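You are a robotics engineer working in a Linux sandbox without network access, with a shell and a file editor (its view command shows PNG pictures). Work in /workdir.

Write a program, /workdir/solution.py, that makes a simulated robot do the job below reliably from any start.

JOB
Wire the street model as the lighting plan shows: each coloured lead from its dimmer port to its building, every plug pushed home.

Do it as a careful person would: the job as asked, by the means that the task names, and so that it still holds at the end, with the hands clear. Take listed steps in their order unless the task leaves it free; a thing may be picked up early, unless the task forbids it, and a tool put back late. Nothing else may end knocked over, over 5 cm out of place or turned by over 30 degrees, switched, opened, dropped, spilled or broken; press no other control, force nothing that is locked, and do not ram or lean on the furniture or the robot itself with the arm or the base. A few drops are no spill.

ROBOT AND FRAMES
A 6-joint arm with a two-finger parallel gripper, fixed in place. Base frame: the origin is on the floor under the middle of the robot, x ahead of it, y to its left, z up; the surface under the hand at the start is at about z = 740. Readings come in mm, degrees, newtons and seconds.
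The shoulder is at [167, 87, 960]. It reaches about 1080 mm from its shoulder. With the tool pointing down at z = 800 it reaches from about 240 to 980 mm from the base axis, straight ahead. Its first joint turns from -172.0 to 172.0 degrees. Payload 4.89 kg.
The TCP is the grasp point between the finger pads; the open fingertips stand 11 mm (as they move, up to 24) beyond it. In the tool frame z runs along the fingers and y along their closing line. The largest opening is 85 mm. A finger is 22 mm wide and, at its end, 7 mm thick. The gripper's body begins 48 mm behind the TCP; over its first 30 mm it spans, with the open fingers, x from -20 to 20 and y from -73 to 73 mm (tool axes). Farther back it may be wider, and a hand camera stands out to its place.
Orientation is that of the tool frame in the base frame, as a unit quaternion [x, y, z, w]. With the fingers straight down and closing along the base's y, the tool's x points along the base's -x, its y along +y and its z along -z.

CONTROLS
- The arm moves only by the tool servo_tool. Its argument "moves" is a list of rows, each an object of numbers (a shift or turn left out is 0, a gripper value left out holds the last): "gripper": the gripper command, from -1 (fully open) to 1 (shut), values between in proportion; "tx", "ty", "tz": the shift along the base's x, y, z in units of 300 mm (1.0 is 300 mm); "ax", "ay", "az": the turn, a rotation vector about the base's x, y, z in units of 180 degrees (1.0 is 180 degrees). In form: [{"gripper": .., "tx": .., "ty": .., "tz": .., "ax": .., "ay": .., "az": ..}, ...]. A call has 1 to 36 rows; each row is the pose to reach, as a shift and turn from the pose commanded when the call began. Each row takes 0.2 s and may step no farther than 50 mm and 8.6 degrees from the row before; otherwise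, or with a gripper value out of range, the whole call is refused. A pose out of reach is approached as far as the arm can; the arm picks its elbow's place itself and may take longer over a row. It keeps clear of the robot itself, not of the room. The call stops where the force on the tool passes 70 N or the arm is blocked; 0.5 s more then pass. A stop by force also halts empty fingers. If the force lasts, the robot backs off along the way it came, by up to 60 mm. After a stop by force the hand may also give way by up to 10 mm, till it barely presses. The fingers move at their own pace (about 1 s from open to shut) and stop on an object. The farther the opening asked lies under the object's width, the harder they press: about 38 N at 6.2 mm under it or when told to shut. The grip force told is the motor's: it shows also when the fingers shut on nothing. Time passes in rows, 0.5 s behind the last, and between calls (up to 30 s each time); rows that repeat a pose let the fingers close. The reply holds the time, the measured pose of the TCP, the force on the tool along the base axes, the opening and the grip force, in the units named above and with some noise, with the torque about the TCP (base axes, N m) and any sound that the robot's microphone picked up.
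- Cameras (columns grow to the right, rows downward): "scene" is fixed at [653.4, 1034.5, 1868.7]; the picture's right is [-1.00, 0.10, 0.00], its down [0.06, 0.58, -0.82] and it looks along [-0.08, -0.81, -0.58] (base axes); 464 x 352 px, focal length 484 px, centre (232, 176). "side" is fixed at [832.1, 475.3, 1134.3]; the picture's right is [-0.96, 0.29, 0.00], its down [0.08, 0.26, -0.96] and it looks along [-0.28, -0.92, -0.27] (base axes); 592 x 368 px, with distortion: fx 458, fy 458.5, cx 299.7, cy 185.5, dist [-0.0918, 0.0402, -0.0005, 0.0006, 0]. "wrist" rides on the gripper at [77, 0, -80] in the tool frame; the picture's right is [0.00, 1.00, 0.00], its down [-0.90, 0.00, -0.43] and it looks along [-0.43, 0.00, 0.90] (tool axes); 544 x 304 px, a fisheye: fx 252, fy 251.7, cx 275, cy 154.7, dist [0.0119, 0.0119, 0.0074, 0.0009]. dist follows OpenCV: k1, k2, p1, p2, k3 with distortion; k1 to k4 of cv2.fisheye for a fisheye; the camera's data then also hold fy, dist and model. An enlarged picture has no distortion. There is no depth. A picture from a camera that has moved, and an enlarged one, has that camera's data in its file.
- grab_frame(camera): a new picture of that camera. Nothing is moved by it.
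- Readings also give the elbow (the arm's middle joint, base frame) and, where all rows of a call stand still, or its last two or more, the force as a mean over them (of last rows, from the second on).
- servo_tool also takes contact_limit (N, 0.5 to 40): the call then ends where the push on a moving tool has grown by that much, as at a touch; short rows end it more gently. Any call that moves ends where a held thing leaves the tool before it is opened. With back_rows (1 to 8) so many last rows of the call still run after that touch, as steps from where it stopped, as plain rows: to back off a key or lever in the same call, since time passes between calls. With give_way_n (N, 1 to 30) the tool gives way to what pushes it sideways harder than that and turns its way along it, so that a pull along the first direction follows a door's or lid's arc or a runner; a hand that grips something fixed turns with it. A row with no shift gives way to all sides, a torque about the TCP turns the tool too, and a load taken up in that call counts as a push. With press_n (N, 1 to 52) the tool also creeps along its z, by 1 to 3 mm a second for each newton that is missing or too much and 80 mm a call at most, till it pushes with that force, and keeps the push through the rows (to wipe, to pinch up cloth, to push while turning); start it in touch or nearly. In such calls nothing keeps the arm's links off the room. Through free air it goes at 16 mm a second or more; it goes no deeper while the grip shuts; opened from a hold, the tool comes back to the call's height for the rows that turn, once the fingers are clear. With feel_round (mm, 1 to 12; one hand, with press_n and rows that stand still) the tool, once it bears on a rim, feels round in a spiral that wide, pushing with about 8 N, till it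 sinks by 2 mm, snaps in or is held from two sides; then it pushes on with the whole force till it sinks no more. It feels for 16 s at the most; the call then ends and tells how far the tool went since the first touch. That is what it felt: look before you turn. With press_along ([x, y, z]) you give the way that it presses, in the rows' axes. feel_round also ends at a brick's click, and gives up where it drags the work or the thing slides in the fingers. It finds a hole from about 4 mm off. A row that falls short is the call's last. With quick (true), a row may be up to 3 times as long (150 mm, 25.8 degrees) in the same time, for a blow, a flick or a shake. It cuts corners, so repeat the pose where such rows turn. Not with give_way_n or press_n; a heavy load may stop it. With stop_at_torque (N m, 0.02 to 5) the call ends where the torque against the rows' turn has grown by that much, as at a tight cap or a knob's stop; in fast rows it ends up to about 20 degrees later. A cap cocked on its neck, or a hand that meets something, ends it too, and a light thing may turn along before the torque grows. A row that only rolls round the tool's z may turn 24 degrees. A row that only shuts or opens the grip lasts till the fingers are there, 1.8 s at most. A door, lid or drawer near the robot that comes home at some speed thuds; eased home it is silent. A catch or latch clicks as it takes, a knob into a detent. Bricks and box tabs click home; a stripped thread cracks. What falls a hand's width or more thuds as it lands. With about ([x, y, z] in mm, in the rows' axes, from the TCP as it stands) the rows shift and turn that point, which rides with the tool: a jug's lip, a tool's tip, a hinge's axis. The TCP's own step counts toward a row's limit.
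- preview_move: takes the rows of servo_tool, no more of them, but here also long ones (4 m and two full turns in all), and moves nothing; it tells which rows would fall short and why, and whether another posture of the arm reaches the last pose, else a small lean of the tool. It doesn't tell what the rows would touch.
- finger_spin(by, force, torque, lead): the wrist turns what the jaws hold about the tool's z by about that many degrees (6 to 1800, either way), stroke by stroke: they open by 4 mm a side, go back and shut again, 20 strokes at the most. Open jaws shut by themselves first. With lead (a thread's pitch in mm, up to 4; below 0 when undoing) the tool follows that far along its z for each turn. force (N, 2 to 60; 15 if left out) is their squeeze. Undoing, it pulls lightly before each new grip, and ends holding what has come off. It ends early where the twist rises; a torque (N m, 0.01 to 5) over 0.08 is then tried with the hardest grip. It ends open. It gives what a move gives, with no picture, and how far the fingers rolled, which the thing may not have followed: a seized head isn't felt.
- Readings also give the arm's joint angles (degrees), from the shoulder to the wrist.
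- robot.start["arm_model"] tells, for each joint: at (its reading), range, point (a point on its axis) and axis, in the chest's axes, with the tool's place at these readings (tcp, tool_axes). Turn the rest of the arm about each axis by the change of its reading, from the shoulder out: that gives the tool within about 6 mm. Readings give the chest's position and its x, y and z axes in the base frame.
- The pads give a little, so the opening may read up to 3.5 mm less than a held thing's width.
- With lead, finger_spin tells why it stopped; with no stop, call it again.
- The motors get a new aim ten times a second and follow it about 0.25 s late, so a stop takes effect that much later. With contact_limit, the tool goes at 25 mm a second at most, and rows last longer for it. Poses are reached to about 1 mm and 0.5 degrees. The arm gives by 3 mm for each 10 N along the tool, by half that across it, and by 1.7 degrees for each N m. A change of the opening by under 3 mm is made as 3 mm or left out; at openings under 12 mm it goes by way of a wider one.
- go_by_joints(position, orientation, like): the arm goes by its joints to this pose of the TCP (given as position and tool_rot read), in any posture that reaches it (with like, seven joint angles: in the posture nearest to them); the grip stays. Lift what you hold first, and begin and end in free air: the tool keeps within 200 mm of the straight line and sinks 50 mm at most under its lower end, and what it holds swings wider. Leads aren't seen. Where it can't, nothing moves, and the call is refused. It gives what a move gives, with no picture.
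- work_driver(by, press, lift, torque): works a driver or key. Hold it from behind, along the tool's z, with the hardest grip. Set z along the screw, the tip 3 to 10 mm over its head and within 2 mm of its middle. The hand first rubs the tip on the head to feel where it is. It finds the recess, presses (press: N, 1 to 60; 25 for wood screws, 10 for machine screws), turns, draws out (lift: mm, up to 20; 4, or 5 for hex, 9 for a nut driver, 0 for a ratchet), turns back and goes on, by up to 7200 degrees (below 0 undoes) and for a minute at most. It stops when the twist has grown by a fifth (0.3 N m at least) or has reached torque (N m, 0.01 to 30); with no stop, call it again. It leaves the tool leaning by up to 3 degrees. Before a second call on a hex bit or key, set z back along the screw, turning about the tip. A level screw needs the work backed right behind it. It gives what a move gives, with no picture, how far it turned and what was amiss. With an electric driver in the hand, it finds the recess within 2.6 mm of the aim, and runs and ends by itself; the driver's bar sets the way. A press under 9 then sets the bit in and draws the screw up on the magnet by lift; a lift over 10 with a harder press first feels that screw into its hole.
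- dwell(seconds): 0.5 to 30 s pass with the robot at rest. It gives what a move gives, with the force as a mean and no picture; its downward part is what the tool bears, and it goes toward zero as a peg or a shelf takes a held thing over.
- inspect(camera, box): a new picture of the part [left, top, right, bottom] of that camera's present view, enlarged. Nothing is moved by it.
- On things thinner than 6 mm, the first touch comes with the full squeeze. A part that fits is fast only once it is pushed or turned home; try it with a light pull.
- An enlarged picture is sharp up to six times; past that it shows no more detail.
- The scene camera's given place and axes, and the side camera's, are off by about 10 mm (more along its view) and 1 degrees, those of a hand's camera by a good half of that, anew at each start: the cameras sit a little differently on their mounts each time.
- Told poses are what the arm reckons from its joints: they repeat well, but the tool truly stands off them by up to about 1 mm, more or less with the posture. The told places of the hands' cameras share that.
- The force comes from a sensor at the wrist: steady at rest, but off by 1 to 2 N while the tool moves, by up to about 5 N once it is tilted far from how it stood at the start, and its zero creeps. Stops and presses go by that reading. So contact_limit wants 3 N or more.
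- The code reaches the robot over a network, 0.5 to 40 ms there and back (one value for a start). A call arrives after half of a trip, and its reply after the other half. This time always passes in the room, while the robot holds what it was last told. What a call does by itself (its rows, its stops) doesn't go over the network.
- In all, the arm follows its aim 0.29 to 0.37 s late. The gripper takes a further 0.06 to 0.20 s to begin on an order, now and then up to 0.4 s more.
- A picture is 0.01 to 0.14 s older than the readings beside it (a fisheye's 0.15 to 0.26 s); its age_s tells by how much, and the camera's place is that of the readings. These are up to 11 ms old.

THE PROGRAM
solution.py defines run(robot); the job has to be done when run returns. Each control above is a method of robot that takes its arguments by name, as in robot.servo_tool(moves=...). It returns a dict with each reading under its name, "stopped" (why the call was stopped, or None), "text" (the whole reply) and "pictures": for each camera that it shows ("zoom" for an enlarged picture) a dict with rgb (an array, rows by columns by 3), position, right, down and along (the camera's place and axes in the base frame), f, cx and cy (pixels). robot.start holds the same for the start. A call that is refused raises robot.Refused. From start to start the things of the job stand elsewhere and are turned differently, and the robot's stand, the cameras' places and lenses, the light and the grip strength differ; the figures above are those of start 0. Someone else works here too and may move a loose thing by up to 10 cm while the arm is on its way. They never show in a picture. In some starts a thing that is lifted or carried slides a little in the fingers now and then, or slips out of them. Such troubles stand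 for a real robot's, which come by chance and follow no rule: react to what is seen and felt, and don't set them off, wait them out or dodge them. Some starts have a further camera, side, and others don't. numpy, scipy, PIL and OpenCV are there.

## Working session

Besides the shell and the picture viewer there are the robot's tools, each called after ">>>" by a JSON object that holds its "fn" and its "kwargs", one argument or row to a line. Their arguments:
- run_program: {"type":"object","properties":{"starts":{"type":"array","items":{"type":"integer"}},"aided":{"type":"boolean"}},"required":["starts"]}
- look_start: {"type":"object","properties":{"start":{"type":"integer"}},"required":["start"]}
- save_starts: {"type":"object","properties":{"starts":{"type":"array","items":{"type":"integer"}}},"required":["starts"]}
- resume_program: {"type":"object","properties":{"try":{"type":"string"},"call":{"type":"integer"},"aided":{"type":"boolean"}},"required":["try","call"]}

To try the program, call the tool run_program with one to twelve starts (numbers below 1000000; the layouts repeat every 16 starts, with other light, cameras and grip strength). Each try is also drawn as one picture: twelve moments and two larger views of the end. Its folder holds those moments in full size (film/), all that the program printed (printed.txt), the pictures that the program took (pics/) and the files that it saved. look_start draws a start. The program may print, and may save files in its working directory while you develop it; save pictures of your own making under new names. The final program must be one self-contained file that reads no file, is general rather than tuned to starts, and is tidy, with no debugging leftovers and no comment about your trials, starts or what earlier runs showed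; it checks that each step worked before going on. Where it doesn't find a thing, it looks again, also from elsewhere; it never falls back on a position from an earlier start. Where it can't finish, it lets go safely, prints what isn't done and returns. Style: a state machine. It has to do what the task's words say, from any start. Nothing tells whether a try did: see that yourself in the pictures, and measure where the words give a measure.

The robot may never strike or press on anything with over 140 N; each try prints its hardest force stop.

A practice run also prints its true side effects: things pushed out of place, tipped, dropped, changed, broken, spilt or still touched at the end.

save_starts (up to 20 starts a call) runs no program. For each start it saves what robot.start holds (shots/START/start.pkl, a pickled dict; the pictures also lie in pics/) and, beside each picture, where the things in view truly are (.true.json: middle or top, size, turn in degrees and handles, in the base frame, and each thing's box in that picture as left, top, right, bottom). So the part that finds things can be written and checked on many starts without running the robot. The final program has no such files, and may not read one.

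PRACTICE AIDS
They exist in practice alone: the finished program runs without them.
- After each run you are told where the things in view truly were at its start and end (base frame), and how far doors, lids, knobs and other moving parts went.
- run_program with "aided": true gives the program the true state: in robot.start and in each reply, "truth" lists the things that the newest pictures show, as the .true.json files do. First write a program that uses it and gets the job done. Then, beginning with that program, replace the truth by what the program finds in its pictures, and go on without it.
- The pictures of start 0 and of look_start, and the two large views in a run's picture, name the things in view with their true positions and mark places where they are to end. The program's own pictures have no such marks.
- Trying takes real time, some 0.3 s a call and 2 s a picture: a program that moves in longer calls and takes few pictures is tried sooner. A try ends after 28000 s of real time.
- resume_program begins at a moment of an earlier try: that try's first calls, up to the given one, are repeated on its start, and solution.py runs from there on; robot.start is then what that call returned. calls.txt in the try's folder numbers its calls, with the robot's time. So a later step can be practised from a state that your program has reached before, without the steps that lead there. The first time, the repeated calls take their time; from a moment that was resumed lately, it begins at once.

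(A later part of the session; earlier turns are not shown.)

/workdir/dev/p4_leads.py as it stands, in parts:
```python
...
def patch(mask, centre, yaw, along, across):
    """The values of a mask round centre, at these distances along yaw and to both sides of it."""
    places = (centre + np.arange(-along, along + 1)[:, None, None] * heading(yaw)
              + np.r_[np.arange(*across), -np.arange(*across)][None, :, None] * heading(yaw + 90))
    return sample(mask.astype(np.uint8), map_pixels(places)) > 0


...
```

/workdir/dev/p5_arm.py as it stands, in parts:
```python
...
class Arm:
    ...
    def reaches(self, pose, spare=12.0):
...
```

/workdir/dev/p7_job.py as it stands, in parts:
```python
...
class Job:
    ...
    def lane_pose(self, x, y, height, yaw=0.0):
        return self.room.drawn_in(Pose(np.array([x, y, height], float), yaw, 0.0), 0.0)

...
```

```bash
cd /workdir && cat dev/p7_job.py
```

```text
# ---------------------------------------------------------------- the job

# Places on the table to search, as (x, y, half of the side): on the left (1), right (-1) and in front.
ZONES = {1: (50.0, 430.0, 270.0), -1: (50.0, -400.0, 270.0), 0: (-60.0, 20.0, 270.0)}
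# Where to measure the sockets from, as (y, yaw, tilt).
SOCKET_SIGHTS = ((0, 0, 50), (0, 35, 50), (185, 0, 50), (185, -30, 30), (0, 0, 25), (0, -35, 50),
                 (-155, 0, 50), (-155, 30, 30))
FORWARD = heading(0.0)
# A held plug is carried at this height, and on this track in front of the model.
CARRY_HEIGHT = 95.0
TRACK_X = -70.0
# A lead is first drawn tail first to here. Its other plug stays about TAIL_LAG behind, and comes
# to rest about OPEN_LAG to the side of the socket that takes the held plug.
TOW_X = -120.0
TAIL_LAG = 85.0
OPEN_LAG = 300.0
# Plugs that lie farther back than this would catch on the model's corner.
FARTHEST_X = 110.0
# The heights at which a lead hangs free from one plug, and from the middle of its cord.
HOIST_HEIGHT = 470.0
FOLDED_HEIGHT = 340.0
# The way down that lays a lead out from the middle of its cord, as (x, height).
LAYING_ARC = ((70, 250), (0, 205), (-80, 140), (-120, 70), (-135, 8))
MOST_SETBACKS = 12


def wall_y(side):
    """Where the model ends on its left (1) or right (-1)."""
    return MODEL_BOXES[0][1][1] if side > 0 else MODEL_BOXES[2][0][1]


@dataclass(frozen=True)
class Lead:
    """A loose lead as a survey shows it."""
    colour: str
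    survey: Survey

    @property
    def side(self):
        return 1 if map_places(self.survey.masks[self.colour])[:, 1].mean() > 0 else -1

    @property
    def plugs(self):
        """The plugs that are in sight, the one nearer to the model first."""
        return sorted(self.survey.plugs(self.colour), key=lambda plug: self.side * plug.centre[1])


class Job:
    """The state machine: each state is a method that returns the next one, or None at the end."""

    def __init__(self, robot):
        self.arm = Arm(robot)
        self.room = Room(self.arm)
        self.names = {}
        self.wiring = {}
        self.setbacks = Counter()
        self.shifts = Counter()
        self.sides = {}
        self.surveys = []
        self.colour = None
        self.socket = None
        self.plug = None
        self.other_plug = None
        self.pinch = None
        self.hold = None

    def run(self):
        state = self.find_model
        while state:
            try:
                state = state()
            except (Trouble, self.arm.robot.Refused) as trouble:
                print(f"{state.__name__}: {trouble}")
                self.setbacks[self.colour] += 1
                state = self.recover if state != self.recover else self.finish

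    def empty_sockets(self, colour):
        return [socket for socket in self.wiring[colour] if socket not in self.room.filled]

    def filled_socket(self):
        return next(socket for socket in self.wiring[self.colour] if socket in self.room.filled)

    def wanted(self):
        """The leads to go on with: one that is plugged in at one end only, or else all the rest."""
        left = [c for c in self.wiring if self.empty_sockets(c) and self.setbacks[c] < MOST_SETBACKS]
        return [c for c in left if len(self.empty_sockets(c)) == 1] or left

    # ---- learning the scene

    def find_model(self):
        arm = self.arm
        arm.frame, arm.mount = Frame((0.0, 0.0, TABLE_Z), 0.0), np.zeros(6)
        ahead = float(np.clip(yaw_of(arm.pose.point), -50.0, 50.0))
        others = sorted((-60.0, -20.0, 20.0, 60.0), key=lambda azimuth: abs(azimuth - ahead))
        for azimuth in [ahead, *others][self.setbacks[None]:]:
            arm.move(self.room.over(arm.pose, 320.0),
                     Pose(540.0 * heading(azimuth) + 480.0 * UP, azimuth, 0.0), opening=85.0, rest=2)
            frame, score = find_dimmer(arm.wide_view())
            if score > 0.62:
                arm.frame = frame
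                return self.measure_model
        return self.finish

    def measure_model(self):
        """Finds the sockets from several sides, which also tells how the camera sits."""
        arm, sightings, views = self.arm, [], []
        for y, yaw, tilt in SOCKET_SIGHTS:
            pose = sight_pose(np.array([0.0, y, SOCKET_Z]), 220.0, yaw, tilt)
            arm.move(*([] if views else [pose.at_height(400.0)]), pose, rest=3)
            views.append(arm.told_view((125, 4, 425, 304)))
            view = arm.placed(views[-1])
            holes = [find_hole(view, place, 15.0 if len(views) < 3 else 7.0) for place in socket_places()]
            sightings += [(views[-1], k, view.project(hole)) for k, hole in enumerate(holes) if hole is not None]
            if len(sightings) < 2 * len(views):
                raise Trouble("the sockets aren't where the dimmer seemed to be")
            arm.frame, arm.mount, misfit = fit_model(sightings, arm.frame)
        if misfit > 1.5 or len({k for _, k, _ in sightings}) < len(SOCKET_Y):
            raise Trouble("the sockets don't fit the model")
        square_on = {y: view for (y, yaw, tilt), view in zip(SOCKET_SIGHTS, views) if (yaw, tilt) == (0, 50)}
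        for socket in BUILDINGS:
            nearest = min(square_on, key=lambda y: abs(y - SOCKET_Y[socket]))
            self.names[socket] = name_on_model(arm.placed(square_on[nearest]), socket)
        return self.read_plan

    def read_plan(self):
        for y, half_width, yaw in ((0, 370, 0), (120, 300, 0), (-120, 300, 0), (0, 420, 20), (0, 420, -20)):
            self.room.go(sight_pose(np.array([310.0, y, 160.0]), 520.0, yaw, 56.0), rest=2)
            found = read_plan(self.arm.picture_of(
                [(290, y + side, z) for side in (-half_width, half_width) for z in (0, 280)]), self.names)
            if found:
                card, self.wiring = found
                self.room.card = Solid(*CARD_BOX, card)
                return self.choose
        raise Trouble("the plan can't be read")

    # ---- looking at the leads

    def look_at_zone(self, zone, yaw):
        x, y, half = zone
        target = np.array([x, y, 0.0])
        poses = (sight_pose(target, max(2 * half, 420.0), yaw, tilt) for tilt in range(15, 60, 5))
        pose = next((p for p in poses if self.arm.reaches(p) and self.room.clearance(p) > 15.0), None)
        if pose is None:
            return None
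        self.room.go(pose, lowest=120.0, opening=OPENING, rest=2)
        square = np.array([(a, b, 0.0) for a in (-1, 1) for b in (-1, 1)])
        tiles = target + (square[:, None] + 1.1 * square) * half / 2 if half > 200 else [target + square * half]
        return Survey([self.arm.picture_of(tile) for tile in tiles], self.room.solids)

    def look_closely(self, point, pose):
        self.room.go(pose, opening=OPENING, rest=3)
        view = self.arm.picture_of([point + 65.0 * heading(a) for a in range(0, 360, 45)])
        return view, Survey([view], self.room.solids)

    def choose(self):
        """Looks for the next plug to take, or else for a cord by which to move one."""
        wanted = self.wanted()
        if not wanted:
            return self.verify
        if len(self.empty_sockets(wanted[0])) == 1:
            self.colour = wanted[0]
            return self.find_other_end
        known = [side for side in (1, -1) if any(self.sides.get(c, side) == side for c in wanted)]
        for yaw, sides in ((0.0, known), (0.0, ZONES), (30.0, ZONES), (-30.0, ZONES)):
            nearest_first = sorted(sides, key=lambda side: abs(ZONES[side][1] - self.arm.pose.point[1]))
            self.surveys = list(filter(None, (self.look_at_zone(ZONES[side], yaw) for side in nearest_first)))
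            state = self.plan_step(wanted)
            if state:
                return state
        print(f"no way to take the {' or '.join(wanted)} lead")
        self.setbacks.update({colour: MOST_SETBACKS for colour in wanted})
        return self.choose

    def takeable(self, survey, colour, plug):
        pose = self.room.plug_grasp(survey, colour, plug, 7.0)
        return bool(pose and self.room.sight_pair(plug.centre, pose.yaw))

    def roomy_side(self, colour, side):
        """This side, unless the plugs in the sockets leave no room there for a trailing plug."""
        resting = SOCKET_Y[self.wiring[colour][0]] + side * OPEN_LAG
        return side if all(side * (resting - SOCKET_Y[k]) > 55.0 for k in self.room.filled) else -side

    def plan_step(self, wanted):
        """Takes the uppermost leads first, and among them those with the longest way to their port."""
        leads = [Lead(c, max(self.surveys, key=lambda survey: survey.masks[c].sum())) for c in wanted]
        leads = [lead for lead in leads if lead.survey.masks[lead.colour].sum() > 1000]
        self.sides.update({lead.colour: lead.side for lead in leads})
        for lead in sorted(leads, key=lambda lead: (lead.survey.covered(lead.colour),
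                                                    lead.side * SOCKET_Y[self.wiring[lead.colour][0]])):
            colour, plugs = lead.colour, lead.plugs
            self.colour, self.socket = colour, self.wiring[colour][0]
            free = [plug for plug in plugs if self.takeable(lead.survey, colour, plug)]
            ready = (len(plugs) == 2 and free and free[0] is plugs[0] and plugs[1].centre[0] < FARTHEST_X
                     and self.roomy_side(colour, lead.side) == lead.side and self.setbacks[colour] % 3 < 2)
            if not ready and self.shifts[colour] <= self.setbacks[colour] + (not free):
                self.pinch = self.choose_pinch(lead)
                if self.pinch:
                    return self.shift
            if free:
                self.plug = free[self.setbacks[colour] // 3 % len(free)]
                self.other_plug = next((plug for plug in plugs if plug is not self.plug), self.plug)
                return self.pick
        return None

    def find_other_end(self):
        """Looks for the loose plug of a lead that is plugged in at its other end."""
        colour = self.colour
        self.socket, = self.empty_sockets(colour)
        expected = (-40.0, SOCKET_Y[self.filled_socket()] + self.sides[colour] * OPEN_LAG, 190.0)
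        for zone in (expected, ZONES[0], ZONES[self.sides[colour]]):
            survey = self.look_at_zone(zone, 0.0)
            for self.plug in survey.plugs(colour) if survey else []:
                ready = self.takeable(survey, colour, self.plug) and self.setbacks[colour] % 3 < 2
                return self.pick if ready else self.unplug
        return self.unplug

    # ---- moving a lead by its cord

    def choose_pinch(self, lead):
        """A pose on the cord, as near to its middle as there is room, and the way the plugs lie."""
        places, directions = lead.survey.cord(lead.colour)
        ends = np.array([plug.centre for plug in lead.plugs] or [places[np.argmax(places[:, 0])]])
        order = np.argsort(-np.linalg.norm(places[:, None] - ends, axis=2).min(1))[::3]
        pose = self.room.cord_grasp(lead.survey, lead.colour, places[order], directions[order], 7.0)
        return pose and (pose, yaw_of(ends.mean(0) - places[order[0]]))

    def lane_pose(self, x, y, height, yaw=0.0):
        return self.room.drawn_in(Pose(np.array([x, y, height], float), yaw, 0.0), 0.0)

    def free_lane(self):
        """The y beside the model at which to lay the lead: within reach, and on few other leads."""
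        side = self.sides[self.colour] = self.roomy_side(self.colour, self.sides[self.colour])
        others = np.any([survey.leads(but=self.colour) for survey in self.surveys], axis=0)
        x, height = LAYING_ARC[0]

        def cost(y):
            crossed = patch(others, np.array([20.0, y, 0.0]), 0.0, 90, (0, 55)).sum()
            return crossed + 4.0 * abs(y) - 25.0 * self.lane_pose(x, y, height).point[0]

        return min(wall_y(side) + side * np.arange(120.0, 300.0, 15.0), key=cost)

    def pinch_cord(self, rough):
        arm, room, colour = self.arm, self.room, self.colour
        sights = room.close_sights(rough.point, rough.yaw)
        if not sights:
            raise Trouble(f"the {colour} cord can't be seen from nearby")
        _, close = self.look_closely(rough.point, sights[0][1])
        places, directions = close.cord(colour)
        distances = np.linalg.norm(places - rough.point, axis=1)
        order = [k for k in np.argsort(distances)[::2] if distances[k] < 40.0]
        pose = room.cord_grasp(close, colour, places[order], directions[order], 4.0)
        if pose is None:
            raise Trouble(f"the {colour} cord can't be pinched where it was seen")
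        room.go(pose.at_height(25.0))
        free_force = arm.force
        if arm.feel(-20.0 * UP, 4.0, 6.0) or not arm.feel(-9.0 * UP, 0.7, 4.0):
            raise Trouble("the fingertips didn't find the table beside the cord")
        arm.ease_off(free_force)
        if not 1.0 < arm.grip(0.0) < 5.0:
            raise Trouble(f"the {colour} cord isn't between the fingers")

    def shift(self):
        """Lifts a loose lead by its cord and lays it out beside the model, its plugs to the back."""
        arm, room, colour = self.arm, self.room, self.colour
        rough, plugs_yaw = self.pinch
        self.shifts[colour] += 1
        y = self.free_lane()
        self.pinch_cord(rough)
        ways = [[self.lane_pose(x, y, z, yaw) for x, z in ((LAYING_ARC[0][0], FOLDED_HEIGHT), *LAYING_ARC)]
                for yaw in (arm.pose.yaw - plugs_yaw, 90.0, -90.0)]
        way = next(filter(room.passable, ways), None)
        if way is None:
            raise Trouble(f"there is no room to lay the {colour} lead out")
        room.go(way[0], FOLDED_HEIGHT, pace=0.45, rest=5)
        arm.move(*way[1:], pace=0.35)
        arm.grip(OPENING)
        return self.choose

    # ---- plugging in

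    def pick(self):
        arm, room, colour, rough = self.arm, self.room, self.colour, self.plug
        sights = sorted(room.sight_pair(rough.centre, yaw_of(rough.axis)), key=lambda p: abs(wrap(p.yaw - arm.pose.yaw)))
        views, surveys = zip(*[self.look_closely(rough.centre, pose) for pose in sights])
        plug = sighted_plug(surveys, colour, rough.centre)
        plug = plug and fit_plug(views, [survey.grey for survey in surveys], colour, plug)
        poses = [plug and room.plug_grasp(survey, colour, plug, 4.0) for survey in surveys]
        if not all(poses):
            raise Trouble(f"the {colour} plug can't be taken where it was seen")
        self.take(plug, max(poses, key=lambda pose: pose.point[2]))
        arm.move(room.over(arm.pose, CARRY_HEIGHT), pace=0.5)
        self.check_held()
        return self.tow if len(self.empty_sockets(colour)) == 2 else self.carry

    def take(self, plug, pose):
        arm = self.arm
        self.room.go(pose.shifted(20.0 * UP), opening=OPENING)
        arm.move_exactly(pose.shifted(20.0 * UP))
        if arm.feel(-20.0 * UP, 3.0, 6.0) and arm.measured.point[2] > pose.point[2] + 1.5:
            raise Trouble(f"the fingers met something over the {self.colour} plug")
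        if abs(arm.grip(0.0) - 2 * PLUG_R) > 1.1:
            raise Trouble(f"the fingers didn't close on the {self.colour} plug")
        self.hold = Hold.of(plug, arm.measured)

    def holds_plug(self):
        return self.hold is not None and abs(self.arm.gap - 2 * PLUG_R) < 1.1

    def check_held(self):
        if not self.holds_plug():
            raise Trouble(f"the {self.colour} plug isn't between the fingers")

    def tow(self):
        """Draws the lead tail first, till its other plug is clear of the model's front corner."""
        trailing, side = self.other_plug.centre * (1, 1, 0), self.sides[self.colour]
        stage = np.array([TOW_X + TAIL_LAG, side * max(side * trailing[1], side * wall_y(side) + 115.0), 0.0])
        way = unit(stage - trailing) if trailing[0] > stage[0] + 30.0 else -FORWARD
        yaw = float(np.clip(yaw_of(-way), -45.0, 45.0))
        apart = np.clip((self.plug.centre - trailing) @ heading(yaw_of(self.plug.axis) + 90.0), -45.0, 45.0)
        goal = stage + TAIL_LAG * way + apart * heading(yaw + 90.0)
        goal[0] = np.clip(goal[0], TOW_X, TRACK_X)
        self.room.go(self.room.over(Pose(goal, yaw, self.hold.pitch), CARRY_HEIGHT), CARRY_HEIGHT, pace=0.5)
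        self.check_held()
        return self.carry

    def at_socket(self, distance):
        """The pose that has the held plug's middle at a distance in front of its socket."""
        return self.hold.pose_for(socket_places()[self.socket] - distance * FORWARD)

    def carry(self):
        """Comes to the socket along the track, so that the cord stays off the other plugs."""
        arm, room = self.arm, self.room
        if arm.pose.point[0] > TRACK_X + 10.0:
            room.go(arm.pose.shifted((TRACK_X - arm.pose.point[0]) * FORWARD), CARRY_HEIGHT, pace=0.5)
        room.go(self.at_socket(-TRACK_X).at_height(CARRY_HEIGHT), CARRY_HEIGHT, pace=0.5)
        arm.move(self.at_socket(PIN + 20.0).at_height(55.0), self.at_socket(PIN + 14.0), pace=0.4)
        self.check_held()
        return self.plug_in

    def plug_in(self):
        arm = self.arm
        arm.move_exactly(self.at_socket(PIN + 5.0))
        free_force = arm.force
        arm.feel((PIN + 5.0 - BODY + 7.0) * FORWARD, 1.5, 24.0)
        home = arm.heard_snap()
        if not home and self.holds_plug():
            arm.follow([arm.pose] * 3, press_n=40.0, feel_round=5.0,
                       press_along=list(map(float, arm.frame.axes @ FORWARD)))
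            home = arm.heard_snap()
        arm.ease_off(free_force)
        if not home:
            arm.move(self.at_socket(PIN + 15.0), pace=0.2)
            raise Trouble(f"the {self.colour} plug didn't go home")
        self.room.filled[self.socket] = self.colour
        self.let_go()
        return self.check_plug

    def gaps(self, sockets):
        """How far the plugs in these sockets stand out, seen from above (None for no plug)."""
        y = SOCKET_Y[list(sockets)]
        self.room.go(sight_pose(np.array([-30.0, y.mean(), SOCKET_Z]), 290.0, 0.0, 5.0), rest=3)
        view = self.arm.picture_of([(x, side, SOCKET_Z) for x in (-110, 10) for side in (y.min() - 40, y.max() + 40)])
        grey = table_grey(view, unhidden(view, self.room.solids))
        return {k: plug_gap(view, grey, self.room.filled[k], k) for k in sockets}

    def check_plug(self):
        return self.mend(self.gaps([self.socket])) or self.choose

    def verify(self):
        for group in (BUILDINGS[:3], PORTS, BUILDINGS[3:]):
            sockets = [k for k in group if k in self.room.filled]
            state = sockets and self.mend(self.gaps(sockets))
            if state:
                return state
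        return self.finish

    def mend(self, gaps):
        """The state that deals with the first plug that isn't home, or None."""
        for socket, gap in gaps.items():
            colour = self.room.filled[socket]
            if (gap is None or gap > 3.0) and self.setbacks[colour] < MOST_SETBACKS:
                print(f"the {colour} plug isn't home")
                self.setbacks[colour] += 1
                self.colour, self.socket = self.room.filled.pop(socket), socket
                if gap is None:
                    return self.choose
                self.plug = Plug(socket_places()[socket] - (BODY + gap) * FORWARD, FORWARD)
                return self.press_home
        return None

    def press_home(self):
        self.take(self.plug, plug_pose(self.plug, 5.0))
        return self.plug_in

    def unplug(self):
        """Draws a lead's only plugged end out again, to lay the lead out afresh."""
        arm, colour = self.arm, self.colour
        self.setbacks[colour] += 1
        self.socket = self.filled_socket()
        plug = Plug(socket_places()[self.socket] - BODY * FORWARD, FORWARD)
        self.take(plug, plug_pose(plug, 5.0))
        del self.room.filled[self.socket]
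        arm.move(arm.pose.shifted(-35.0 * FORWARD), pace=0.06)
        self.check_held()
        return self.lay_aside

    def lay_aside(self):
        """Lifts the whole lead by the held plug, and lays it down beside the model."""
        arm, y = self.arm, self.free_lane()
        self.room.go(self.lane_pose(60.0, y, HOIST_HEIGHT), HOIST_HEIGHT, pace=0.45)
        arm.move(arm.pose.at_height(HOIST_HEIGHT - 50.0), pace=0.08)
        arm.move(*[self.lane_pose(110.0, y, height) for height in (250.0, 120.0, 22.0)], pace=0.4)
        arm.feel(-20.0 * UP, 2.0, 4.0)
        self.let_go()
        return self.choose

    def put_back(self):
        """Lays a lead's second plug on the table again, to the side of its first."""
        side = self.sides[self.colour]
        y = SOCKET_Y[self.filled_socket()] + side * OPEN_LAG
        self.room.go(Pose(np.array([-90.0, y, 22.0]), side * 55.0, 5.0), CARRY_HEIGHT, pace=0.5)
        self.arm.feel(-20.0 * UP, 2.0, 4.0)
        self.let_go()
        return self.choose

    def let_go(self):
        self.hold = None
        self.arm.grip(OPENING)
        self.arm.move(self.room.over(self.arm.pose, 110.0), pace=0.6)

    # ---- ending

    def recover(self):
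        """Lays down whatever is held and lifts the hand, ready for another attempt."""
        if not self.wiring:
            return self.find_model if self.setbacks[None] < 4 else self.finish
        if self.hold and self.arm.gap > PLUG_R and self.setbacks[self.colour] <= MOST_SETBACKS:
            return self.lay_aside if len(self.empty_sockets(self.colour)) == 2 else self.put_back
        self.let_go()
        return self.choose

    def finish(self):
        if not self.wiring:
            print("not done: the model or its plan wasn't found, so nothing is wired")
        for colour in self.wiring:
            if self.empty_sockets(colour):
                print(f"not done: {len(self.empty_sockets(colour))} of the {colour} lead's plugs aren't in")
        return None


def run(robot):
    Job(robot).run()
```

```bash
cd /workdir && cat dev/p4_leads.py dev/t_debug.py dev/brief.sh dev/build.sh dev/x_plan.py dev/lib.py dev/x_show.py
```

```text
# ---------------------------------------------------------------- finding the leads

MAP = plane((340.0, 660.0, 4.0), (0, -1, 0), (-1, 0, 0), 1320, 580).astype(np.float32)


def map_pixels(points):
    return (MAP[0, 0, :2] - np.asarray(points)[..., :2])[..., ::-1] + 0.5


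def map_places(mask):
    return MAP[mask].astype(float)


def inside_table(points):
    """How far points lie inside the table's edge."""
    return np.minimum(points[..., :2] - TABLE[0], TABLE[1] - points[..., :2]).min(-1)


@dataclass(frozen=True)
class Plug:
    centre: np.ndarray
    axis: np.ndarray

    def miss(self, origin, rays):
        """By how much each ray passes the body and the boot, and where along the plug."""
        depths = rays @ (self.centre - origin)
        points = origin - self.centre + rays[:, None] * (depths[:, None] + np.arange(-26, 26, 0.5))[..., None]
        along = points @ self.axis
        off = np.linalg.norm(points - along[..., None] * self.axis, axis=-1)
        boot = np.interp(along, (-BOOT, -BODY), (CORD_R + 0.6, BOOT_R))
        gaps = np.minimum(np.maximum(abs(along) - BODY, off - PLUG_R),
                          np.maximum(abs(along + BODY) - (BOOT - BODY), off - boot))
        nearest = np.arange(len(rays)), gaps.argmin(1)
        return gaps[nearest], along[nearest]


def plug_pattern(yaw):
    """Weights that add up to 1.5 over a plug seen from above, and those of its body alone."""
    local = plane((34, 34, 0), (0, -1, 0), (-1, 0, 0), 69, 69) @ turn("z", yaw)
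    along, off = local[..., 0], abs(local[..., 1])
    body = (abs(along) < BODY - 0.5) & (off < PLUG_R - 0.5)
    beside = (abs(along) < BOOT) & (off > PLUG_R + 1.5) & (off < PLUG_R + 4)
    tail = (along < -BODY - 1) & (along > -BOOT - 5) & (off < 2.5)
    ahead = (along > BODY + 1) & (along < BOOT + 5) & (off < PLUG_R)
    shoulders = (along < -BODY - 1.5) & (along > -BOOT) & (off > BOOT_R + 1) & (off < PLUG_R + 1)
    weights = ((body, 1.0), (tail, 0.5), (beside, -0.3), (ahead, -0.4), (shoulders, -0.2))
    return sum(zone * weight / zone.sum() for zone, weight in weights).astype(np.float32), body


PLUG_PATTERNS = {yaw: plug_pattern(yaw) for yaw in range(-180, 180, 4)}


def table_grey(view, seen):
    """The table's colour in a picture, from the places of the map that it shows."""
    places = MAP[::4, ::4][seen[::4, ::4]]
    places = places[inside_table(places) > 5]
    return np.median(view.sample(places[None, :30000])[0], axis=0).astype(np.float32)


def unhidden(view, solids):
    """Which places of the map a picture shows, with none of the solids in the way."""
    clear = np.ones(view.rgb.shape[:2], np.uint8)
    for solid in solids:
        outline = cv2.convexHull(np.clip(view.project(solid.corners(3.0)), -2e4, 2e4).astype(np.int32))
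        cv2.fillConvexPoly(clear, outline, 0)
    return view.shows(MAP) & (view.sample(MAP, clear) > 0)


class Survey:
    """Where each colour lies on the table, as masks with one pixel to the mm."""

    def __init__(self, views, solids):
        self.masks = {colour: np.zeros(MAP.shape[:2], bool) for colour in COLOURS}
        self.seen = np.zeros(MAP.shape[:2], bool)
        self.camera = views[0].place
        for view in views:
            seen = unhidden(view, solids)
            self.grey = table_grey(view, seen)
            window = ndimage.find_objects(seen.astype(int))[0]
            scaled = view.sample(MAP[window]) / self.grey
            on_table = seen[window] & (inside_table(MAP[window]) > 3)
            shade = np.clip(100 * np.where(on_table, scaled.mean(2), 1.0), 70, 250).astype(np.uint8)
            scaled *= 100.0 / cv2.medianBlur(shade, 61)[..., None]
            for colour, mask in self.masks.items():
                mask[window] |= (tint(scaled, colour) > 0.42) & seen[window]
            self.seen |= seen
        for colour, mask in self.masks.items():
            self.masks[colour] = np.any([np.zeros_like(mask), *parts(mask, 40)], axis=0)
        self.bodies = np.any([grown(depth_in(mask) > 5.0, 5) for mask in self.masks.values()], axis=0)

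    def at_height(self, point, height):
        """The point at another height that the camera sees in line with this one."""
        return point + (self.camera - point) * (height - point[2]) / (self.camera[2] - point[2])

    def leads(self, but=None):
        return np.any([mask for colour, mask in self.masks.items() if colour != but], axis=0)

    def covered(self, colour):
        """Whether something lies across a lead, and so cuts it into pieces."""
        return len(parts(self.masks[colour], 150)) > 1

    def plugs(self, colour):
        mask, found = self.masks[colour].astype(np.float32), []
        for _ in range(4):
            depth = depth_in(mask)
            row, column = np.unravel_index(depth.argmax(), depth.shape)
            if depth.max() < 5.0 or len(found) == 2:
                break
            crop = cv2.getRectSubPix(mask, (101, 101), (float(column), float(row)))
            scores = {yaw: cv2.minMaxLoc(cv2.matchTemplate(crop, pattern, cv2.TM_CCORR))
                      for yaw, (pattern, _) in PLUG_PATTERNS.items()}
            yaw = max(scores, key=lambda y: scores[y][1])
            _, score, _, (left, top) = scores[yaw]
            centre = MAP[row, column] - np.array([top - 16.0, left - 16.0, 0.0])
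            if score > 1.0:
                found.append(Plug(self.at_height(centre, PLUG_R), heading(yaw)))
            ends = map_pixels(centre + np.outer((-10, 10), heading(yaw))).astype(int)
            cv2.line(mask, ends[0], ends[1], 0.0, 15)
        return found

    def cord(self, colour):
        """Places along the middle of a lead's cord, and the cord's direction at each."""
        depth = depth_in(self.masks[colour])
        ridge = (depth > 0.9) & (depth > ndimage.maximum_filter(depth, 3) - 0.3) & ~grown(depth > 4.2, 12)
        places = map_places(ridge)
        directions = []
        for place in places:
            near = places[np.linalg.norm(places - place, axis=1) < 12]
            directions.append(np.linalg.svd(near - near.mean(0))[2][0])
        return places, np.reshape(directions, (-1, 3))


def patch(mask, centre, yaw, along, across):
    """The values of a mask round centre, at these distances along yaw and to both sides of it."""
    places = (centre + np.arange(-along, along + 1)[:, None, None] * heading(yaw)
              + np.r_[np.arange(*across), -np.arange(*across)][None, :, None] * heading(yaw + 90))
    return sample(mask.astype(np.uint8), map_pixels(places)) > 0


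def sighted_plug(surveys, colour, rough):
    """The plug that two close surveys show near a rough place, at the height where they agree."""
    found = [min(survey.plugs(colour), key=lambda p: np.linalg.norm(p.centre - rough), default=None)
             for survey in surveys]
    if any(plug is None or np.linalg.norm(plug.centre - rough) > 30.0 for plug in found):
        return None
    pairs = [[survey.at_height(plug.centre, height) for survey, plug in zip(surveys, found)]
             for height in np.arange(PLUG_R, 50.0)]
    return Plug(np.mean(min(pairs, key=lambda pair: np.linalg.norm(pair[0] - pair[1])), axis=0), found[0].axis)


def fit_plug(views, greys, colour, guess):
    """Fits a plug to its outline in close pictures. Returns None where it doesn't fit."""
    outlines = []
    for view, grey in zip(views, greys):
        amount = cv2.GaussianBlur(tint(view.rgb / grey, colour).astype(np.float32), (0, 0), 1.5)
        inner = view.sample(guess.centre + np.arange(-10, 11)[None, :, None] * guess.axis, amount)
        level = np.clip(100.0 + 100.0 * amount / max(np.median(inner), 0.3), 0, 255).astype(np.uint8)
        outlines.append((view.place, view.ray(pixels_of(cv2.Canny(level, 30, 60, L2gradient=True))[::3])))

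    def plug_at(x):
        return Plug(x[:3], turn("z", x[3]) @ turn("y", -x[4])[:, 0])

    def close_to(plug, origin, rays, band):
        gaps, along = plug.miss(origin, rays)
        return origin, rays[(abs(gaps) < band) & (along > 2.0 - BOOT)]

    # The unknowns are the place, the yaw, the tilt and how much too wide the outline is. At first
    # the plug is held level at the guessed height.
    x = np.r_[guess.centre, yaw_of(guess.axis), 0.0, 0.0]
    for band, flatness in ((7.0, 3.0), (4.0, 0.3), (1.5, 0.1)):
        edges = [close_to(plug_at(x), *outline, band) for outline in outlines]
        if min(len(rays) for _, rays in edges) < 30:
            return None
        fit = least_squares(
            lambda x: np.concatenate([soft(plug_at(x).miss(*edge)[0] - x[5], band / 5.0) for edge in edges]
                                     + [flatness * np.array([x[2] - guess.centre[2], x[4] / 4.0, 3.0 * x[5]])]),
            x, x_scale=(1, 1, 1, 3, 3, 0.3), max_nfev=30)
        x = fit.x
    if np.median(abs(fit.fun)) > 0.35 or x[2] < PLUG_R - 2.5:
        return None
    if x[2] < PLUG_R + 1.3 and abs(x[4]) < 2.5:
        x[2], x[4] = PLUG_R, 0.0
    return plug_at(x)


def soft(errors, scale):
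    """Errors with those beyond scale counting ever less."""
    return np.sign(errors) * scale * np.sqrt(np.log1p((errors / scale) ** 2))


def plug_gap(view, grey, colour, socket):
    """How far the plug in a socket stands out from home, seen from above; None without a plug."""
    step = 0.25
    grid = plane((0, SOCKET_Y[socket] + 10, SOCKET_Z), (0, -step, 0), (-step, 0, 0), 81, 220)
    width = (tint(view.sample(grid) / grey, colour) > 0.35).sum(1) * step
    body = parts(width[:, None] > PLUG_R + BOOT_R, int(BODY / step))
    return float((np.flatnonzero(body[0])[-1] + 1) * step - 2 * BODY) if body else None


# ---- development logging
import pickle, time, traceback
np.set_printoptions(precision=1, suppress=True, linewidth=200)
_log = open('log.txt', 'w', buffering=1)
_print = print
def print(*a): log('PRINT', *a)
def log(*a): _print(*a, file=_log)
def _wrap(cls, name, after=None, before=None):
    f = getattr(cls, name)
    def g(self, *a, **k):
        if before: before(self, *a, **k)
        r = f(self, *a, **k)
        if after: after(self, r, *a, **k)
        return r
    g.__name__ = name
    setattr(cls, name, g)
J = []
_n = [0]
def truth_plugs(reply, colour):
    F = J[0].arm.frame
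    return [(F.from_base(t['centre']).round(0).tolist(), round(wrap(t['yaw'] + 90 - F.yaw)), t.get('tilt')) for t in reply.get('truth') or [] if t['name'] == f'{colour} plug']
class Spy:
    def __init__(s, r): s.r = r; s.start = r.start; s.Refused = r.Refused; s.last = {}; s.calls = 0; s.pic = 0
    def __getattr__(s, n):
        f = getattr(s.r, n)
        def g(**k):
            r = f(**k); s.calls += 1
            if r.get('pictures'): s.last = r
            if n == 'servo_tool':
                odd = [l for l in r['text'].split('\n') if l.split(':')[0] not in ('t', 'position', 'tool_rot', 'wrist_force', 'wrist_torque', 'finger_gap', 'grasp_force', 'joint angles', 'elbow', 'chest position', 'chest axes') and not l.startswith(('joints allow', 'wrist_force', 'mean', 'stops so far'))]
                if odd or r['stopped'] or len(k) > 1:
                    a = J[0].arm; keep = a.reading; a.reading = r
                    log(f'    #{s.calls}', {q: v for q, v in k.items() if q not in ('moves', 'press_along')}, a.measured.point, 'F', a.force, 'gap', a.gap, odd)
                    a.reading = keep
            return r
        return g
def _state(name):
    def before(self): log(f"{name} #{self.arm.robot.calls} t={self.arm.reading['t']:.0f}", self.colour, self.socket, 'at', self.arm.pose.vector.round(0), 'gap', self.arm.gap)
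    _wrap(Job, name, before=before)
for _s in 'find_model read_plan choose shift pick tow lay_aside put_back carry plug_in verify recover finish press_home unplug find_other_end'.split(): _state(_s)
def _save(tag, **d):
    _n[0] += 1
    pickle.dump(d, open(f'd{_n[0]:03d}_{tag}.pkl', 'wb')); return _n[0]
def _pack(v):
    d = dict(v.__dict__); d['rgb'] = cv2.imencode('.png', d['rgb'])[1]; return d
def _room(job): return dict(frame=(job.arm.frame.origin, job.arm.frame.yaw), card=(job.room.card.frame.origin, job.room.card.frame.yaw), filled=dict(job.room.filled), colour=job.colour)
def _survey(self, r, views, solids):
    job = J[0]
    n = _save('survey', views=[_pack(v) for v in views], **_room(job))
    log(f'  survey d{n}', len(views), {c: [(p.centre[:2].round().tolist(), round(yaw_of(p.axis))) for p in self.plugs(c)] for c in job.wanted() if self.masks[c].sum() > 200})
_wrap(Survey, '__init__', _survey)
_fit = fit_plug
def fit_plug(views, greys, colour, guess):
    p = _fit(views, greys, colour, guess)
    log('  fit', p and (p.centre, round(yaw_of(p.axis), 1), round(math.degrees(math.asin(p.axis[2])), 1)), 'truth', truth_plugs(J[0].arm.robot.last, colour))
    return p
_fm = fit_model
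_last = []
def fit_model(s, f):
    r = _fm(s, f); _last[:] = [len(s), r[0].origin, r[0].yaw, r[1], r[2]]; return r
_wrap(Job, 'measure_model', lambda self, r: log('  model', *_last))
_wrap(Job, 'gaps', lambda self, r, s: log('  gaps', r, truth_plugs(self.arm.robot.last, self.colour)))
_wrap(Job, 'shift', lambda self, r: log('  shifted', self.pinch[0].vector, round(self.pinch[1]), 'hand', self.arm.pose.vector))
def _inhand(self, *a):
    v = self.arm.placed(self.arm.told_view((205, 164, 345, 304)))
    m = self.arm.measured
    n = _save('hand', view=_pack(v), pose=m.vector, hold=(self.hold.offset, self.hold.pitch), socket=self.socket, **_room(self))
    log(f'  inhand d{n}', self.hold.offset, round(self.hold.pitch, 1), 'centre', self.hold.centre(m), 'truth', truth_plugs(self.arm.robot.last, self.colour))
_wrap(Job, 'carry', lambda self, r: _inhand(self))
_wrap(Arm, 'ease_off', lambda self, r, f: log('    eased', self.force - f, J[0].hold and J[0].hold.centre(self.measured)))
def run(robot):
    job = Job(Spy(robot)); J.append(job)
    try: job.run()
    except SystemExit: _print('EXIT')
    except Exception:
        log(traceback.format_exc()); _print('CRASH', traceback.format_exc()[-300:])
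    _print('filled', len(job.room.filled), dict(job.setbacks), 'cpu', round(time.process_time()))
#!/bin/sh
# usage: brief.sh run-prefix : the notable lines of each log
for d in /workdir/runs/$1*; do echo "== $(basename $d)"; grep -E "^(shift|recover|unplug|put_back|lay_aside|press_home|PRINT)|press_n|Error|^  gaps \{[3-7]: [^,]*\}|heard: [^s]|left the" $d/log.txt | sed 's/the commanded pose.*//' | cut -c1-${2:-200}; done
#!/bin/sh
# usage: build.sh [extra files]
cd /workdir; cat dev/p[0-9]*_*.py "$@" > solution.py; python3 -m py_compile solution.py && date
import sys; sys.path.insert(0,'dev'); from lib import *
import time
class Fake:
    Refused=KeyError
    def __init__(s): s.start=pickle.load(open('shots/0/start.pkl','rb'))
for s in map(int,sys.argv[1:]):
    d=loaddata(s); V=d['views']; t=time.time()
    job=Job(Fake()); job.arm.frame=d['frame']; room=job.room
    room.card=Solid(*CARD_BOX,find_card(V['plan'])[0])
    job.wiring={c:(3+k,b) for k,(c,b) in enumerate(zip(COLOURS,(1,8,0,9,2)))}
    job.surveys=[Survey([V[k] for k in V if k[:4]==z],room.solids) for z in ("left","righ")]
    line=''
    while job.wanted():
        st=job.plan_step(job.wanted())
        if not st: line+=f' STUCK {job.wanted()}'; break
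        c=job.colour; line+=f' {c}:{st.__name__}'
        if st==job.shift:
            was=job.sides[c]; y=job.free_lane(); pose,py=job.pinch
            ways = [[job.lane_pose(x,y,z,yaw) for x, z in ((LAYING_ARC[0][0], FOLDED_HEIGHT), *LAYING_ARC)] for yaw in (pose.yaw - py, 90.0, -90.0)]
            ok=[int(room.passable(w)) for w in ways]
            line+=f'{pose.point[:2].round().astype(int)}->{y:.0f}{"X" if was!=job.sides[c] else ""}{"" if ok[0] else ok}'
            if ways[0][1].point[0]<69: line+=f'x{ways[0][1].point[0]:.0f}'
        for k in job.wiring[c]: room.filled[k]=c
        for S in job.surveys:
            S.masks[c][:]=False
            for o in COLOURS: S.masks[o]=cv2.morphologyEx(S.masks[o].astype(np.uint8),cv2.MORPH_CLOSE,disc(5))>0
            S.bodies = np.any([grown(depth_in(mask) > 5.0, 5) for mask in S.masks.values()], axis=0)
    print(s%16,d['frame'].origin[:2].round(),line,f'({time.time()-t:.0f}s)',flush=True)
import glob, os, json, pickle, sys
_d=os.path.dirname(os.path.abspath(__file__))
for _f in sorted(glob.glob(_d+'/p[0-9]*_*.py')): exec(compile(open(_f).read(),_f,'exec'))
np.set_printoptions(precision=1,suppress=True,linewidth=160)
def loadview(png):
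    d=json.load(open(png[:-4]+'.json')); d['rgb']=cv2.imread(png)[:,:,::-1].copy(); return View(d)
from mont import mont
def loaddata(s):
    f=glob.glob(f'/workdir/runs/01[01]_start{s}/data.pkl')
    if not f: return None
    d=pickle.load(open(f[0],'rb'))
    for k,v in d['views'].items():
        w=View.__new__(View); w.__dict__.update(v); d['views'][k]=w
    d['frame']=Frame(*d['frame'])
    return d
def bgr(a): return np.ascontiguousarray(a[:,:,::-1])
def drawsurvey(S):
    out=np.zeros(MAP.shape,np.uint8); out[S.seen]=70
    for c,col in zip(COLOURS,((0,0,255),(255,100,0),(0,255,255),(0,200,0),(255,255,255))): out[S.masks[c]]=col
    return out
def unpack(d):
    w=View.__new__(View); w.__dict__.update(d); w.rgb=cv2.imdecode(d['rgb'],1); return w
def dump(run,n):
    d=pickle.load(open(glob.glob(f'/workdir/runs/{run}/d{n:03d}_*.pkl')[0],'rb'))
    if 'views' in d: d['views']=[unpack(v) for v in d['views']]
    if 'view' in d: d['view']=unpack(d['view'])
    class Fake:
        Refused=KeyError
        start=pickle.load(open('/workdir/shots/0/start.pkl','rb'))
    job=Job(Fake()); job.arm.frame=Frame(*d['frame']); job.room.card=Solid(*CARD_BOX,Frame(*d['card'])); job.room.filled=d['filled']
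    job.wiring={c:(3+k,b) for k,(c,b) in enumerate(zip(COLOURS,(1,8,0,9,2)))}; job.colour=d['colour']; d['job']=job
    return d
import sys; sys.path.insert(0,'dev'); from lib import *
# usage: x_show.py cols run:n run:n ...   shows the pictures of dumps and the survey's map
ims=[]
for a in sys.argv[2:]:
    run,n=a.split(':'); d=dump(run,int(n)); V=d.get('views') or [d['view']]
    if len(V)<4: ims+=[cv2.rotate(bgr(v.rgb),cv2.ROTATE_180) for v in V]
    if 'views' in d:
        S=Survey(V,d['job'].room.solids); w=ndimage.find_objects(S.seen.astype(int))[0]
        if len(V)>=4:
            o=np.zeros(MAP.shape,np.uint8)
            for v in V: ok=v.shows(MAP); o[ok]=bgr(v.sample(MAP))[ok]
            o=o[w]; ims.append(cv2.resize(o,None,fx=544/max(o.shape),fy=544/max(o.shape)))
        o=drawsurvey(S)
        for c in COLOURS:
            for p in S.plugs(c): cv2.arrowedLine(o,map_pixels(p.centre).astype(int),map_pixels(p.centre+45*p.axis).astype(int),(255,0,255),1)
        o=o[w]; ims.append(cv2.resize(o,None,fx=544/max(o.shape),fy=544/max(o.shape)))
    cv2.putText(ims[-1],a[4:],(5,20),0,0.7,(0,255,255),2)
ims=[cv2.resize(i,None,fx=0.7,fy=0.7,interpolation=cv2.INTER_AREA) for i in ims]
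mont(ims,'v/a.png',int(sys.argv[1]))
```

```bash
cd /workdir && cat dev/p1_model.py dev/p2_colour.py dev/p3_plan.py; ls runs | tail -20
```

```text
# ---------------------------------------------------------------- finding the model

def correlation(image, pattern, region):
    """How well pattern fits image at each pixel (-1 to 1), compared over region only."""
    weight = region.astype(np.float32) / region.sum()
    pattern = pattern - (pattern * weight).sum()
    mean = cv2.filter2D(image, -1, weight)
    spread = np.maximum(cv2.filter2D(image * image, -1, weight) - mean * mean, 0) + 60.0
    return (cv2.filter2D(image, -1, pattern * weight)
            / np.sqrt(spread * (pattern * pattern * weight).sum()))


def find_dimmer(view, reach=1100.0, step=4.0):
    """The model's rough frame from a picture taken from above, and how well it fits (0 to 1).

    It looks for the dimmer's dark top between the two light streets, with its five numerals.
    """
    count, half, behind_front = int(2 * reach / step), int(140 / step), 30.0
    grid = plane((-reach, -reach, TABLE_Z + DIMMER_TOP), (step, 0, 0), (0, step, 0), count, count)
    top = view.sample(grid, view.rgb.mean(2).astype(np.float32))
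    usable = view.shows(grid, 25) & (unit(grid - view.place)[..., 2] < -0.55)

    def match(yaw):
        local = plane((-half * step, -half * step, 0), (step, 0, 0), (0, step, 0),
                      2 * half + 1, 2 * half + 1) @ turn("z", yaw)
        x, y = local[..., 0] + behind_front, local[..., 1]
        numerals = (abs(x - 19) < 12) & (abs((y + 18) % 36 - 18) < 7) & (abs(y) < 85)
        pattern = np.where(abs(y) > 98, 1.0, 0.8 * numerals).astype(np.float32)
        pattern = cv2.GaussianBlur(pattern, (0, 0), 0.8)
        whole = (x > 2) & (x < np.where(abs(y) < 88, 76, 56)) & (abs(y) < 130)
        strip = (x > 4) & (x < 48) & (abs(y) < 86)
        score = np.minimum(correlation(top, pattern, whole), correlation(top, pattern, strip))
        score *= usable & (grid @ heading(yaw) > 200)
        best = np.unravel_index(np.argmax(score), score.shape)
        return score[best], yaw, grid[best]

    rough = max(map(match, range(-180, 180, 6)), key=lambda m: m[0])[1]
    score, yaw, point = max(map(match, range(rough - 5, rough + 6)), key=lambda m: m[0])
    return Frame(point - behind_front * heading(yaw) - DIMMER_TOP * UP, yaw), float(score)


def socket_places():
    return np.stack([np.zeros(len(SOCKET_Y)), SOCKET_Y, np.full(len(SOCKET_Y), SOCKET_Z)], 1)


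def find_hole(view, guess, span):
    """The middle of a socket's dark hole on the model's front within span of guess, or None."""
    step, half = 0.25, 26
    count = 2 * (half + int(span / step)) + 1
    corner = guess + np.array([0.0, 1.0, 1.0]) * step * (count // 2)
    grid = plane(corner, (0, -step, 0), (0, 0, -step), count, count)
    if not view.shows(guess, 10):
        return None
    grey = view.sample(grid).mean(2).astype(np.float32)
    rows, columns = np.mgrid[-half:half + 1, -half:half + 1]
    radius = np.hypot(rows, columns) * step
    scores = cv2.matchTemplate(grey, (radius > 3.2).astype(np.float32), cv2.TM_CCOEFF_NORMED)
    _, score, _, (left, top) = cv2.minMaxLoc(scores)
    patch = grey[top:top + 2 * half + 1, left:left + 2 * half + 1]
    light, dark = np.median(patch[(radius > 5) & (radius < 6.5)]), np.median(patch[radius < 2])
    if score < 0.85 or dark > 0.6 * light:
        return None
    weight = np.clip((light - patch) / (light - dark) - 0.15, 0, 0.7) * (radius < 5)
    return (grid[top:top + 2 * half + 1, left:left + 2 * half + 1]
            * weight[..., None]).sum((0, 1)) / weight.sum()


def fit_model(sightings, frame):
    """Fits the model's frame and the camera's mount to (told view, socket, pixel) sightings.

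    Returns both, and the median misfit in pixels.
    """
    views = {id(view): view for view, _, _ in sightings}
    sockets = socket_places()

    def misfit(x):
        seen = {key: view.corrected(x[4:]).project(Frame(x[:3], x[3]).to_base(sockets))
                for key, view in views.items()}
        errors = [seen[id(view)][socket] - pixel for view, socket, pixel in sightings]
        prior = np.r_[(x[2] - TABLE_Z) / 10.0, x[4:7] / 20.0, x[7:] / 2.0]
        return np.concatenate(errors + [prior])

    fit = least_squares(misfit, np.r_[frame.origin, frame.yaw, np.zeros(6)], loss="soft_l1",
                        f_scale=0.5)
    errors = np.linalg.norm(fit.fun[:2 * len(sightings)].reshape(-1, 2), axis=1)
    return Frame(fit.x[:3], fit.x[3]), fit.x[4:], float(np.median(errors))


# ---------------------------------------------------------------- colours

# Each colour as a multiple of the table's grey under the same light.
TINTS = {"red": (1.30, 0.42, 0.36), "blue": (0.39, 0.65, 1.19), "yellow": (1.45, 1.19, 0.28),
         "green": (0.42, 0.94, 0.54), "white": (1.68, 1.65, 1.59)}


def tint(scaled, colour):
    """How much of the colour each pixel holds (about 0 to 1), with grey scaled to 1."""
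    pure = np.array(TINTS[colour], np.float32)
    light = scaled.mean(-1)
    hue = scaled - light[..., None]
    strength = np.linalg.norm(hue, axis=-1) + 1e-6
    if colour == "white":
        return np.where(strength < 0.13 * light, (light - 1.0) / (pure.mean() - 1.0), 0.0)
    pure = pure - pure.mean()
    along = hue @ unit(pure)
    return np.where(along > 0.92 * strength, along / np.linalg.norm(pure), 0.0)


def parts(mask, least=1):
    """The connected parts of a mask with at least so many pixels, the largest first."""
    count, labels, stats, _ = cv2.connectedComponentsWithStats(mask.astype(np.uint8))
    areas = stats[:, cv2.CC_STAT_AREA]
    return [labels == k for k in sorted(range(1, count), key=lambda k: -areas[k]) if areas[k] >= least]


def grown(mask, radius):
    return cv2.dilate(mask.astype(np.uint8), disc(radius)) > 0


def depth_in(mask):
    """Each pixel's distance from the mask's outside."""
    return cv2.distanceTransform(mask.astype(np.uint8), cv2.DIST_L2, cv2.DIST_MASK_PRECISE)


def pixels_of(mask):
    return np.argwhere(mask)[:, ::-1] + 0.5


# ---------------------------------------------------------------- reading the plan

# The card leans back. Places on it are measured to the left of its middle, and up its slope.
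CARD_LEAN = math.radians(30.0)
CARD_BOX = ((-10, -210, 0), (180, 210, 264))
BAR_ENDS = np.array([126.0, -37.0])
ROWS_UP = 217.5 - 33.8 * np.arange(5)


def on_card(card, left, up):
    left, up = np.broadcast_arrays(left, up)
    return card.to_base(np.stack([up * math.sin(CARD_LEAN), left, 4.5 + up * math.cos(CARD_LEAN)], -1))


def find_bar(view, colour):
    """The pixels of both ends of the plan's drawing of a lead, the left one first, or None."""
    rgb = view.rgb.astype(np.float32)
    light = rgb.mean(2)
    paper = np.median(rgb[light >= np.percentile(light, 92)], axis=0)
    for bar in parts(tint(1.6 * rgb / paper, colour) > 0.45, 150)[:6]:
        if np.median(light[grown(bar, 6) & ~grown(bar, 3)]) < 0.8 * paper.mean():
            continue
        depth = depth_in(bar)
        blocks = parts(depth > 0.62 * depth.max())
        if len(blocks) == 2:
            ends = np.array([pixels_of(grown(b, 0.6 * depth.max()) & bar).mean(0) for b in blocks])
            if np.linalg.norm(ends[0] - ends[1]) > 8 * depth.max():
                return ends[np.argsort(-view.ray(ends)[:, 1])]
    return None


def find_card(view):
    """The card's frame and the colours of its rows from the top down, or None.

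    The white lead's row is the one that the four coloured drawings leave free.
    """
    bars = {colour: find_bar(view, colour) for colour in COLOURS if colour != "white"}
    if any(bar is None for bar in bars.values()):
        return None
    order = sorted(bars, key=lambda colour: -view.ray(bars[colour].mean(0))[2])
    seen = np.array([bars[colour] for colour in order])

    def fit(white_row):
        up = np.delete(ROWS_UP, white_row)[:, None]
        return least_squares(lambda x: (view.project(on_card(Frame((*x[:2], 0), x[2]), BAR_ENDS, up))
                                        - seen).ravel(), (250.0, 0.0, 0.0))

    fits = [fit(row) for row in range(len(ROWS_UP))]
    white_row = int(np.argmin([f.cost for f in fits]))
    best = fits[white_row]
    if np.abs(best.fun).max() > 0.03 * np.linalg.norm(seen[0, 0] - seen[0, 1]):
        return None
    order.insert(white_row, "white")
    return Frame((*best.x[:2], 0), best.x[2]), order


def word_shape(view, grid):
    """The ink of the word on a grid of points, cut out and scaled to a standard size."""
    grey = view.sample(grid).mean(2).astype(np.float32)
    light, dark = np.percentile(grey, (75, 3))
    ink = np.clip((light - grey) / max(light - dark, 1.0), 0, 1)
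    rows = parts((ink > 0.5).mean(1)[:, None] > 0.08)
    if not rows:
        return np.zeros(24 * 120)
    ink = ink[rows[0][:, 0]]
    columns = np.flatnonzero((ink > 0.5).mean(0) > 0.08)
    shape = cv2.resize(ink[:, columns[0]:columns[-1] + 1], (120, 24), interpolation=cv2.INTER_AREA)
    shape = cv2.GaussianBlur(shape, (0, 0), 1.5)
    return unit((shape - shape.mean()).ravel())


def name_on_model(view, socket):
    return word_shape(view, plane((0, SOCKET_Y[socket] + 27, 64.5), (0, -0.2, 0), (0, 0, -0.2), 270, 85))


def name_on_card(view, card, row):
    return word_shape(view, on_card(card, np.arange(-55, -206, -0.5),
                                    ROWS_UP[row] + np.arange(16, -16, -0.5)[:, None]))


def read_plan(view, names):
    """The card's frame and each colour's (port, building) sockets, or None if it is unclear.

    The words on the card are compared with names, the words over the buildings' sockets.
    """
    found = find_card(view)
    if found is None:
        return None
    card, colours = found
    words = np.array([name_on_card(view, card, row) for row in range(len(colours))])
    likeness = words @ np.array([names[socket] for socket in BUILDINGS]).T
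    rows, columns = linear_sum_assignment(-likeness)
    if likeness[rows, columns].min() < 0.5 or (likeness.argmax(1) != columns).any():
        return None
    return card, {colours[r]: (PORTS[r], BUILDINGS[c]) for r, c in zip(rows, columns)}
011_start30
011_start31
012_start20
013_start20
014_start0
015_start0
015_start5
015_start6
016_start0
016_start1
016_start2
017_start0
017_start5
017_start6
018_start0
018_start5
019_start0
019_start1
019_start2
019_start5
```

```bash
cd /workdir && python3 - <<'E'
p='dev/p7_job.py'; s=open(p).read()
s=s.replace("""            crossed = patch(others, np.array([20.0, y, 0.0]), 0.0, 90, (0, 55)).sum()
            return crossed + 4.0 * abs(y) - 25.0 * self.lane_pose(x, y, height).point[0]
""","""            crossed = patch(others, np.array([20.0, y, 0.0]), 0.0, 90, (0, 55)).sum()
            pose = self.lane_pose(x, y, height)
            return not self.arm.reaches(pose), crossed + 4.0 * abs(y) - 25.0 * pose.point[0]
""")
open(p,'w').write(s)
E
dev/build.sh dev/t_debug.py; python3 dev/x_plan.py 16 17 18 21 22 23 24 25 26 27 28 29 30 31
```

```text
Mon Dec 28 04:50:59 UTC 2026
0 [ 486. -389.]  red:pick green:shift[ 34 371]->422 white:pick yellow:shift[ -70 -216]->-335 blue:shift[ -9 345]->392 (2s)
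1 [ 629. -388.]  red:shift[  32 -500]->-335 green:shift[-99 429]->407x-5 blue:shift[-150  280]->392x-5 white:pick yellow:shift[-141 -125]->-335 (2s)
2 [ 595. -281.]  red:pick green:shift[ 10 432]->392x55 yellow:shift[ -44 -283]->-335 blue:shift[-115  417]->392x55 white:pick (2s)
5 [ 488. -388.]  red:shift[  27 -368]->-335 green:shift[-11 404]->392 white:shift[ -80 -500]->-335 yellow:shift[ -87 -229]->-335 blue:shift[-94 279]->392 (2s)
6 [ 557. -461.]  red:pick green:pick yellow:shift[ -85 -293]->-335 blue:shift[-76 288]->392 white:shift[ -28 -378]->-335 (2s)
7 [ 630. -389.]  red:shift[ -11 -396]->-335 green:shift[-51 325]->407x-5 white:shift[ -98 -531]->-335 yellow:shift[ -61 -217]->-335 blue:shift[ 19 359]->392x-5 (2s)
8 [ 593. -424.]  yellow:shift[  83 -304]->-350 green:shift[  3 399]->-350X blue:shift[-121  364]->392x40 white:pick red:shift[  17 -282]->392Xx40 (2s)
9 [ 664. -354.]  red:pick green:shift[-104  421]->392x-35 white:shift[ -18 -420]->-380 yellow:shift[-111 -286]->-335 blue:shift[ -7 298]->392x-35 (2s)
10 [ 593. -353.]  red:shift[  65 -350]->-395 green:shift[-88 396]->407x40 yellow:shift[-146 -349]->-335 blue:shift[-150  314]->392x55 white:shift[ -50 -543]->-335 (2s)
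11 [ 488. -389.]  red:shift[ -10 -338]->-365 green:shift[-53 490]->407 yellow:shift[-113 -273]->-335 white:pick blue:shift[-102  263]->392 (2s)
12 [ 593. -424.]  red:shift[  43 -359]->-365 green:pick yellow:shift[-111 -206]->-335 blue:shift[-50 305]->392x40 white:shift[  14 -469]->-335 (2s)
13 [ 523. -352.]  red:shift[  25 -313]->-335 green:pick white:pick yellow:shift[ -30 -451]->-335 blue:shift[-47 411]->392 (2s)
14 [ 488. -389.]  red:pick green:shift[-22 398]->407 yellow:shift[-103 -360]->-335 blue:shift[-150  328]->392 white:shift[ -58 -424]->-335 (2s)
15 [ 592. -495.]  green:pick red:shift[-135 -334]->407Xx10 yellow:shift[-108 -336]->-335 blue:shift[-148  402]->392x10 white:pick (2s)
```

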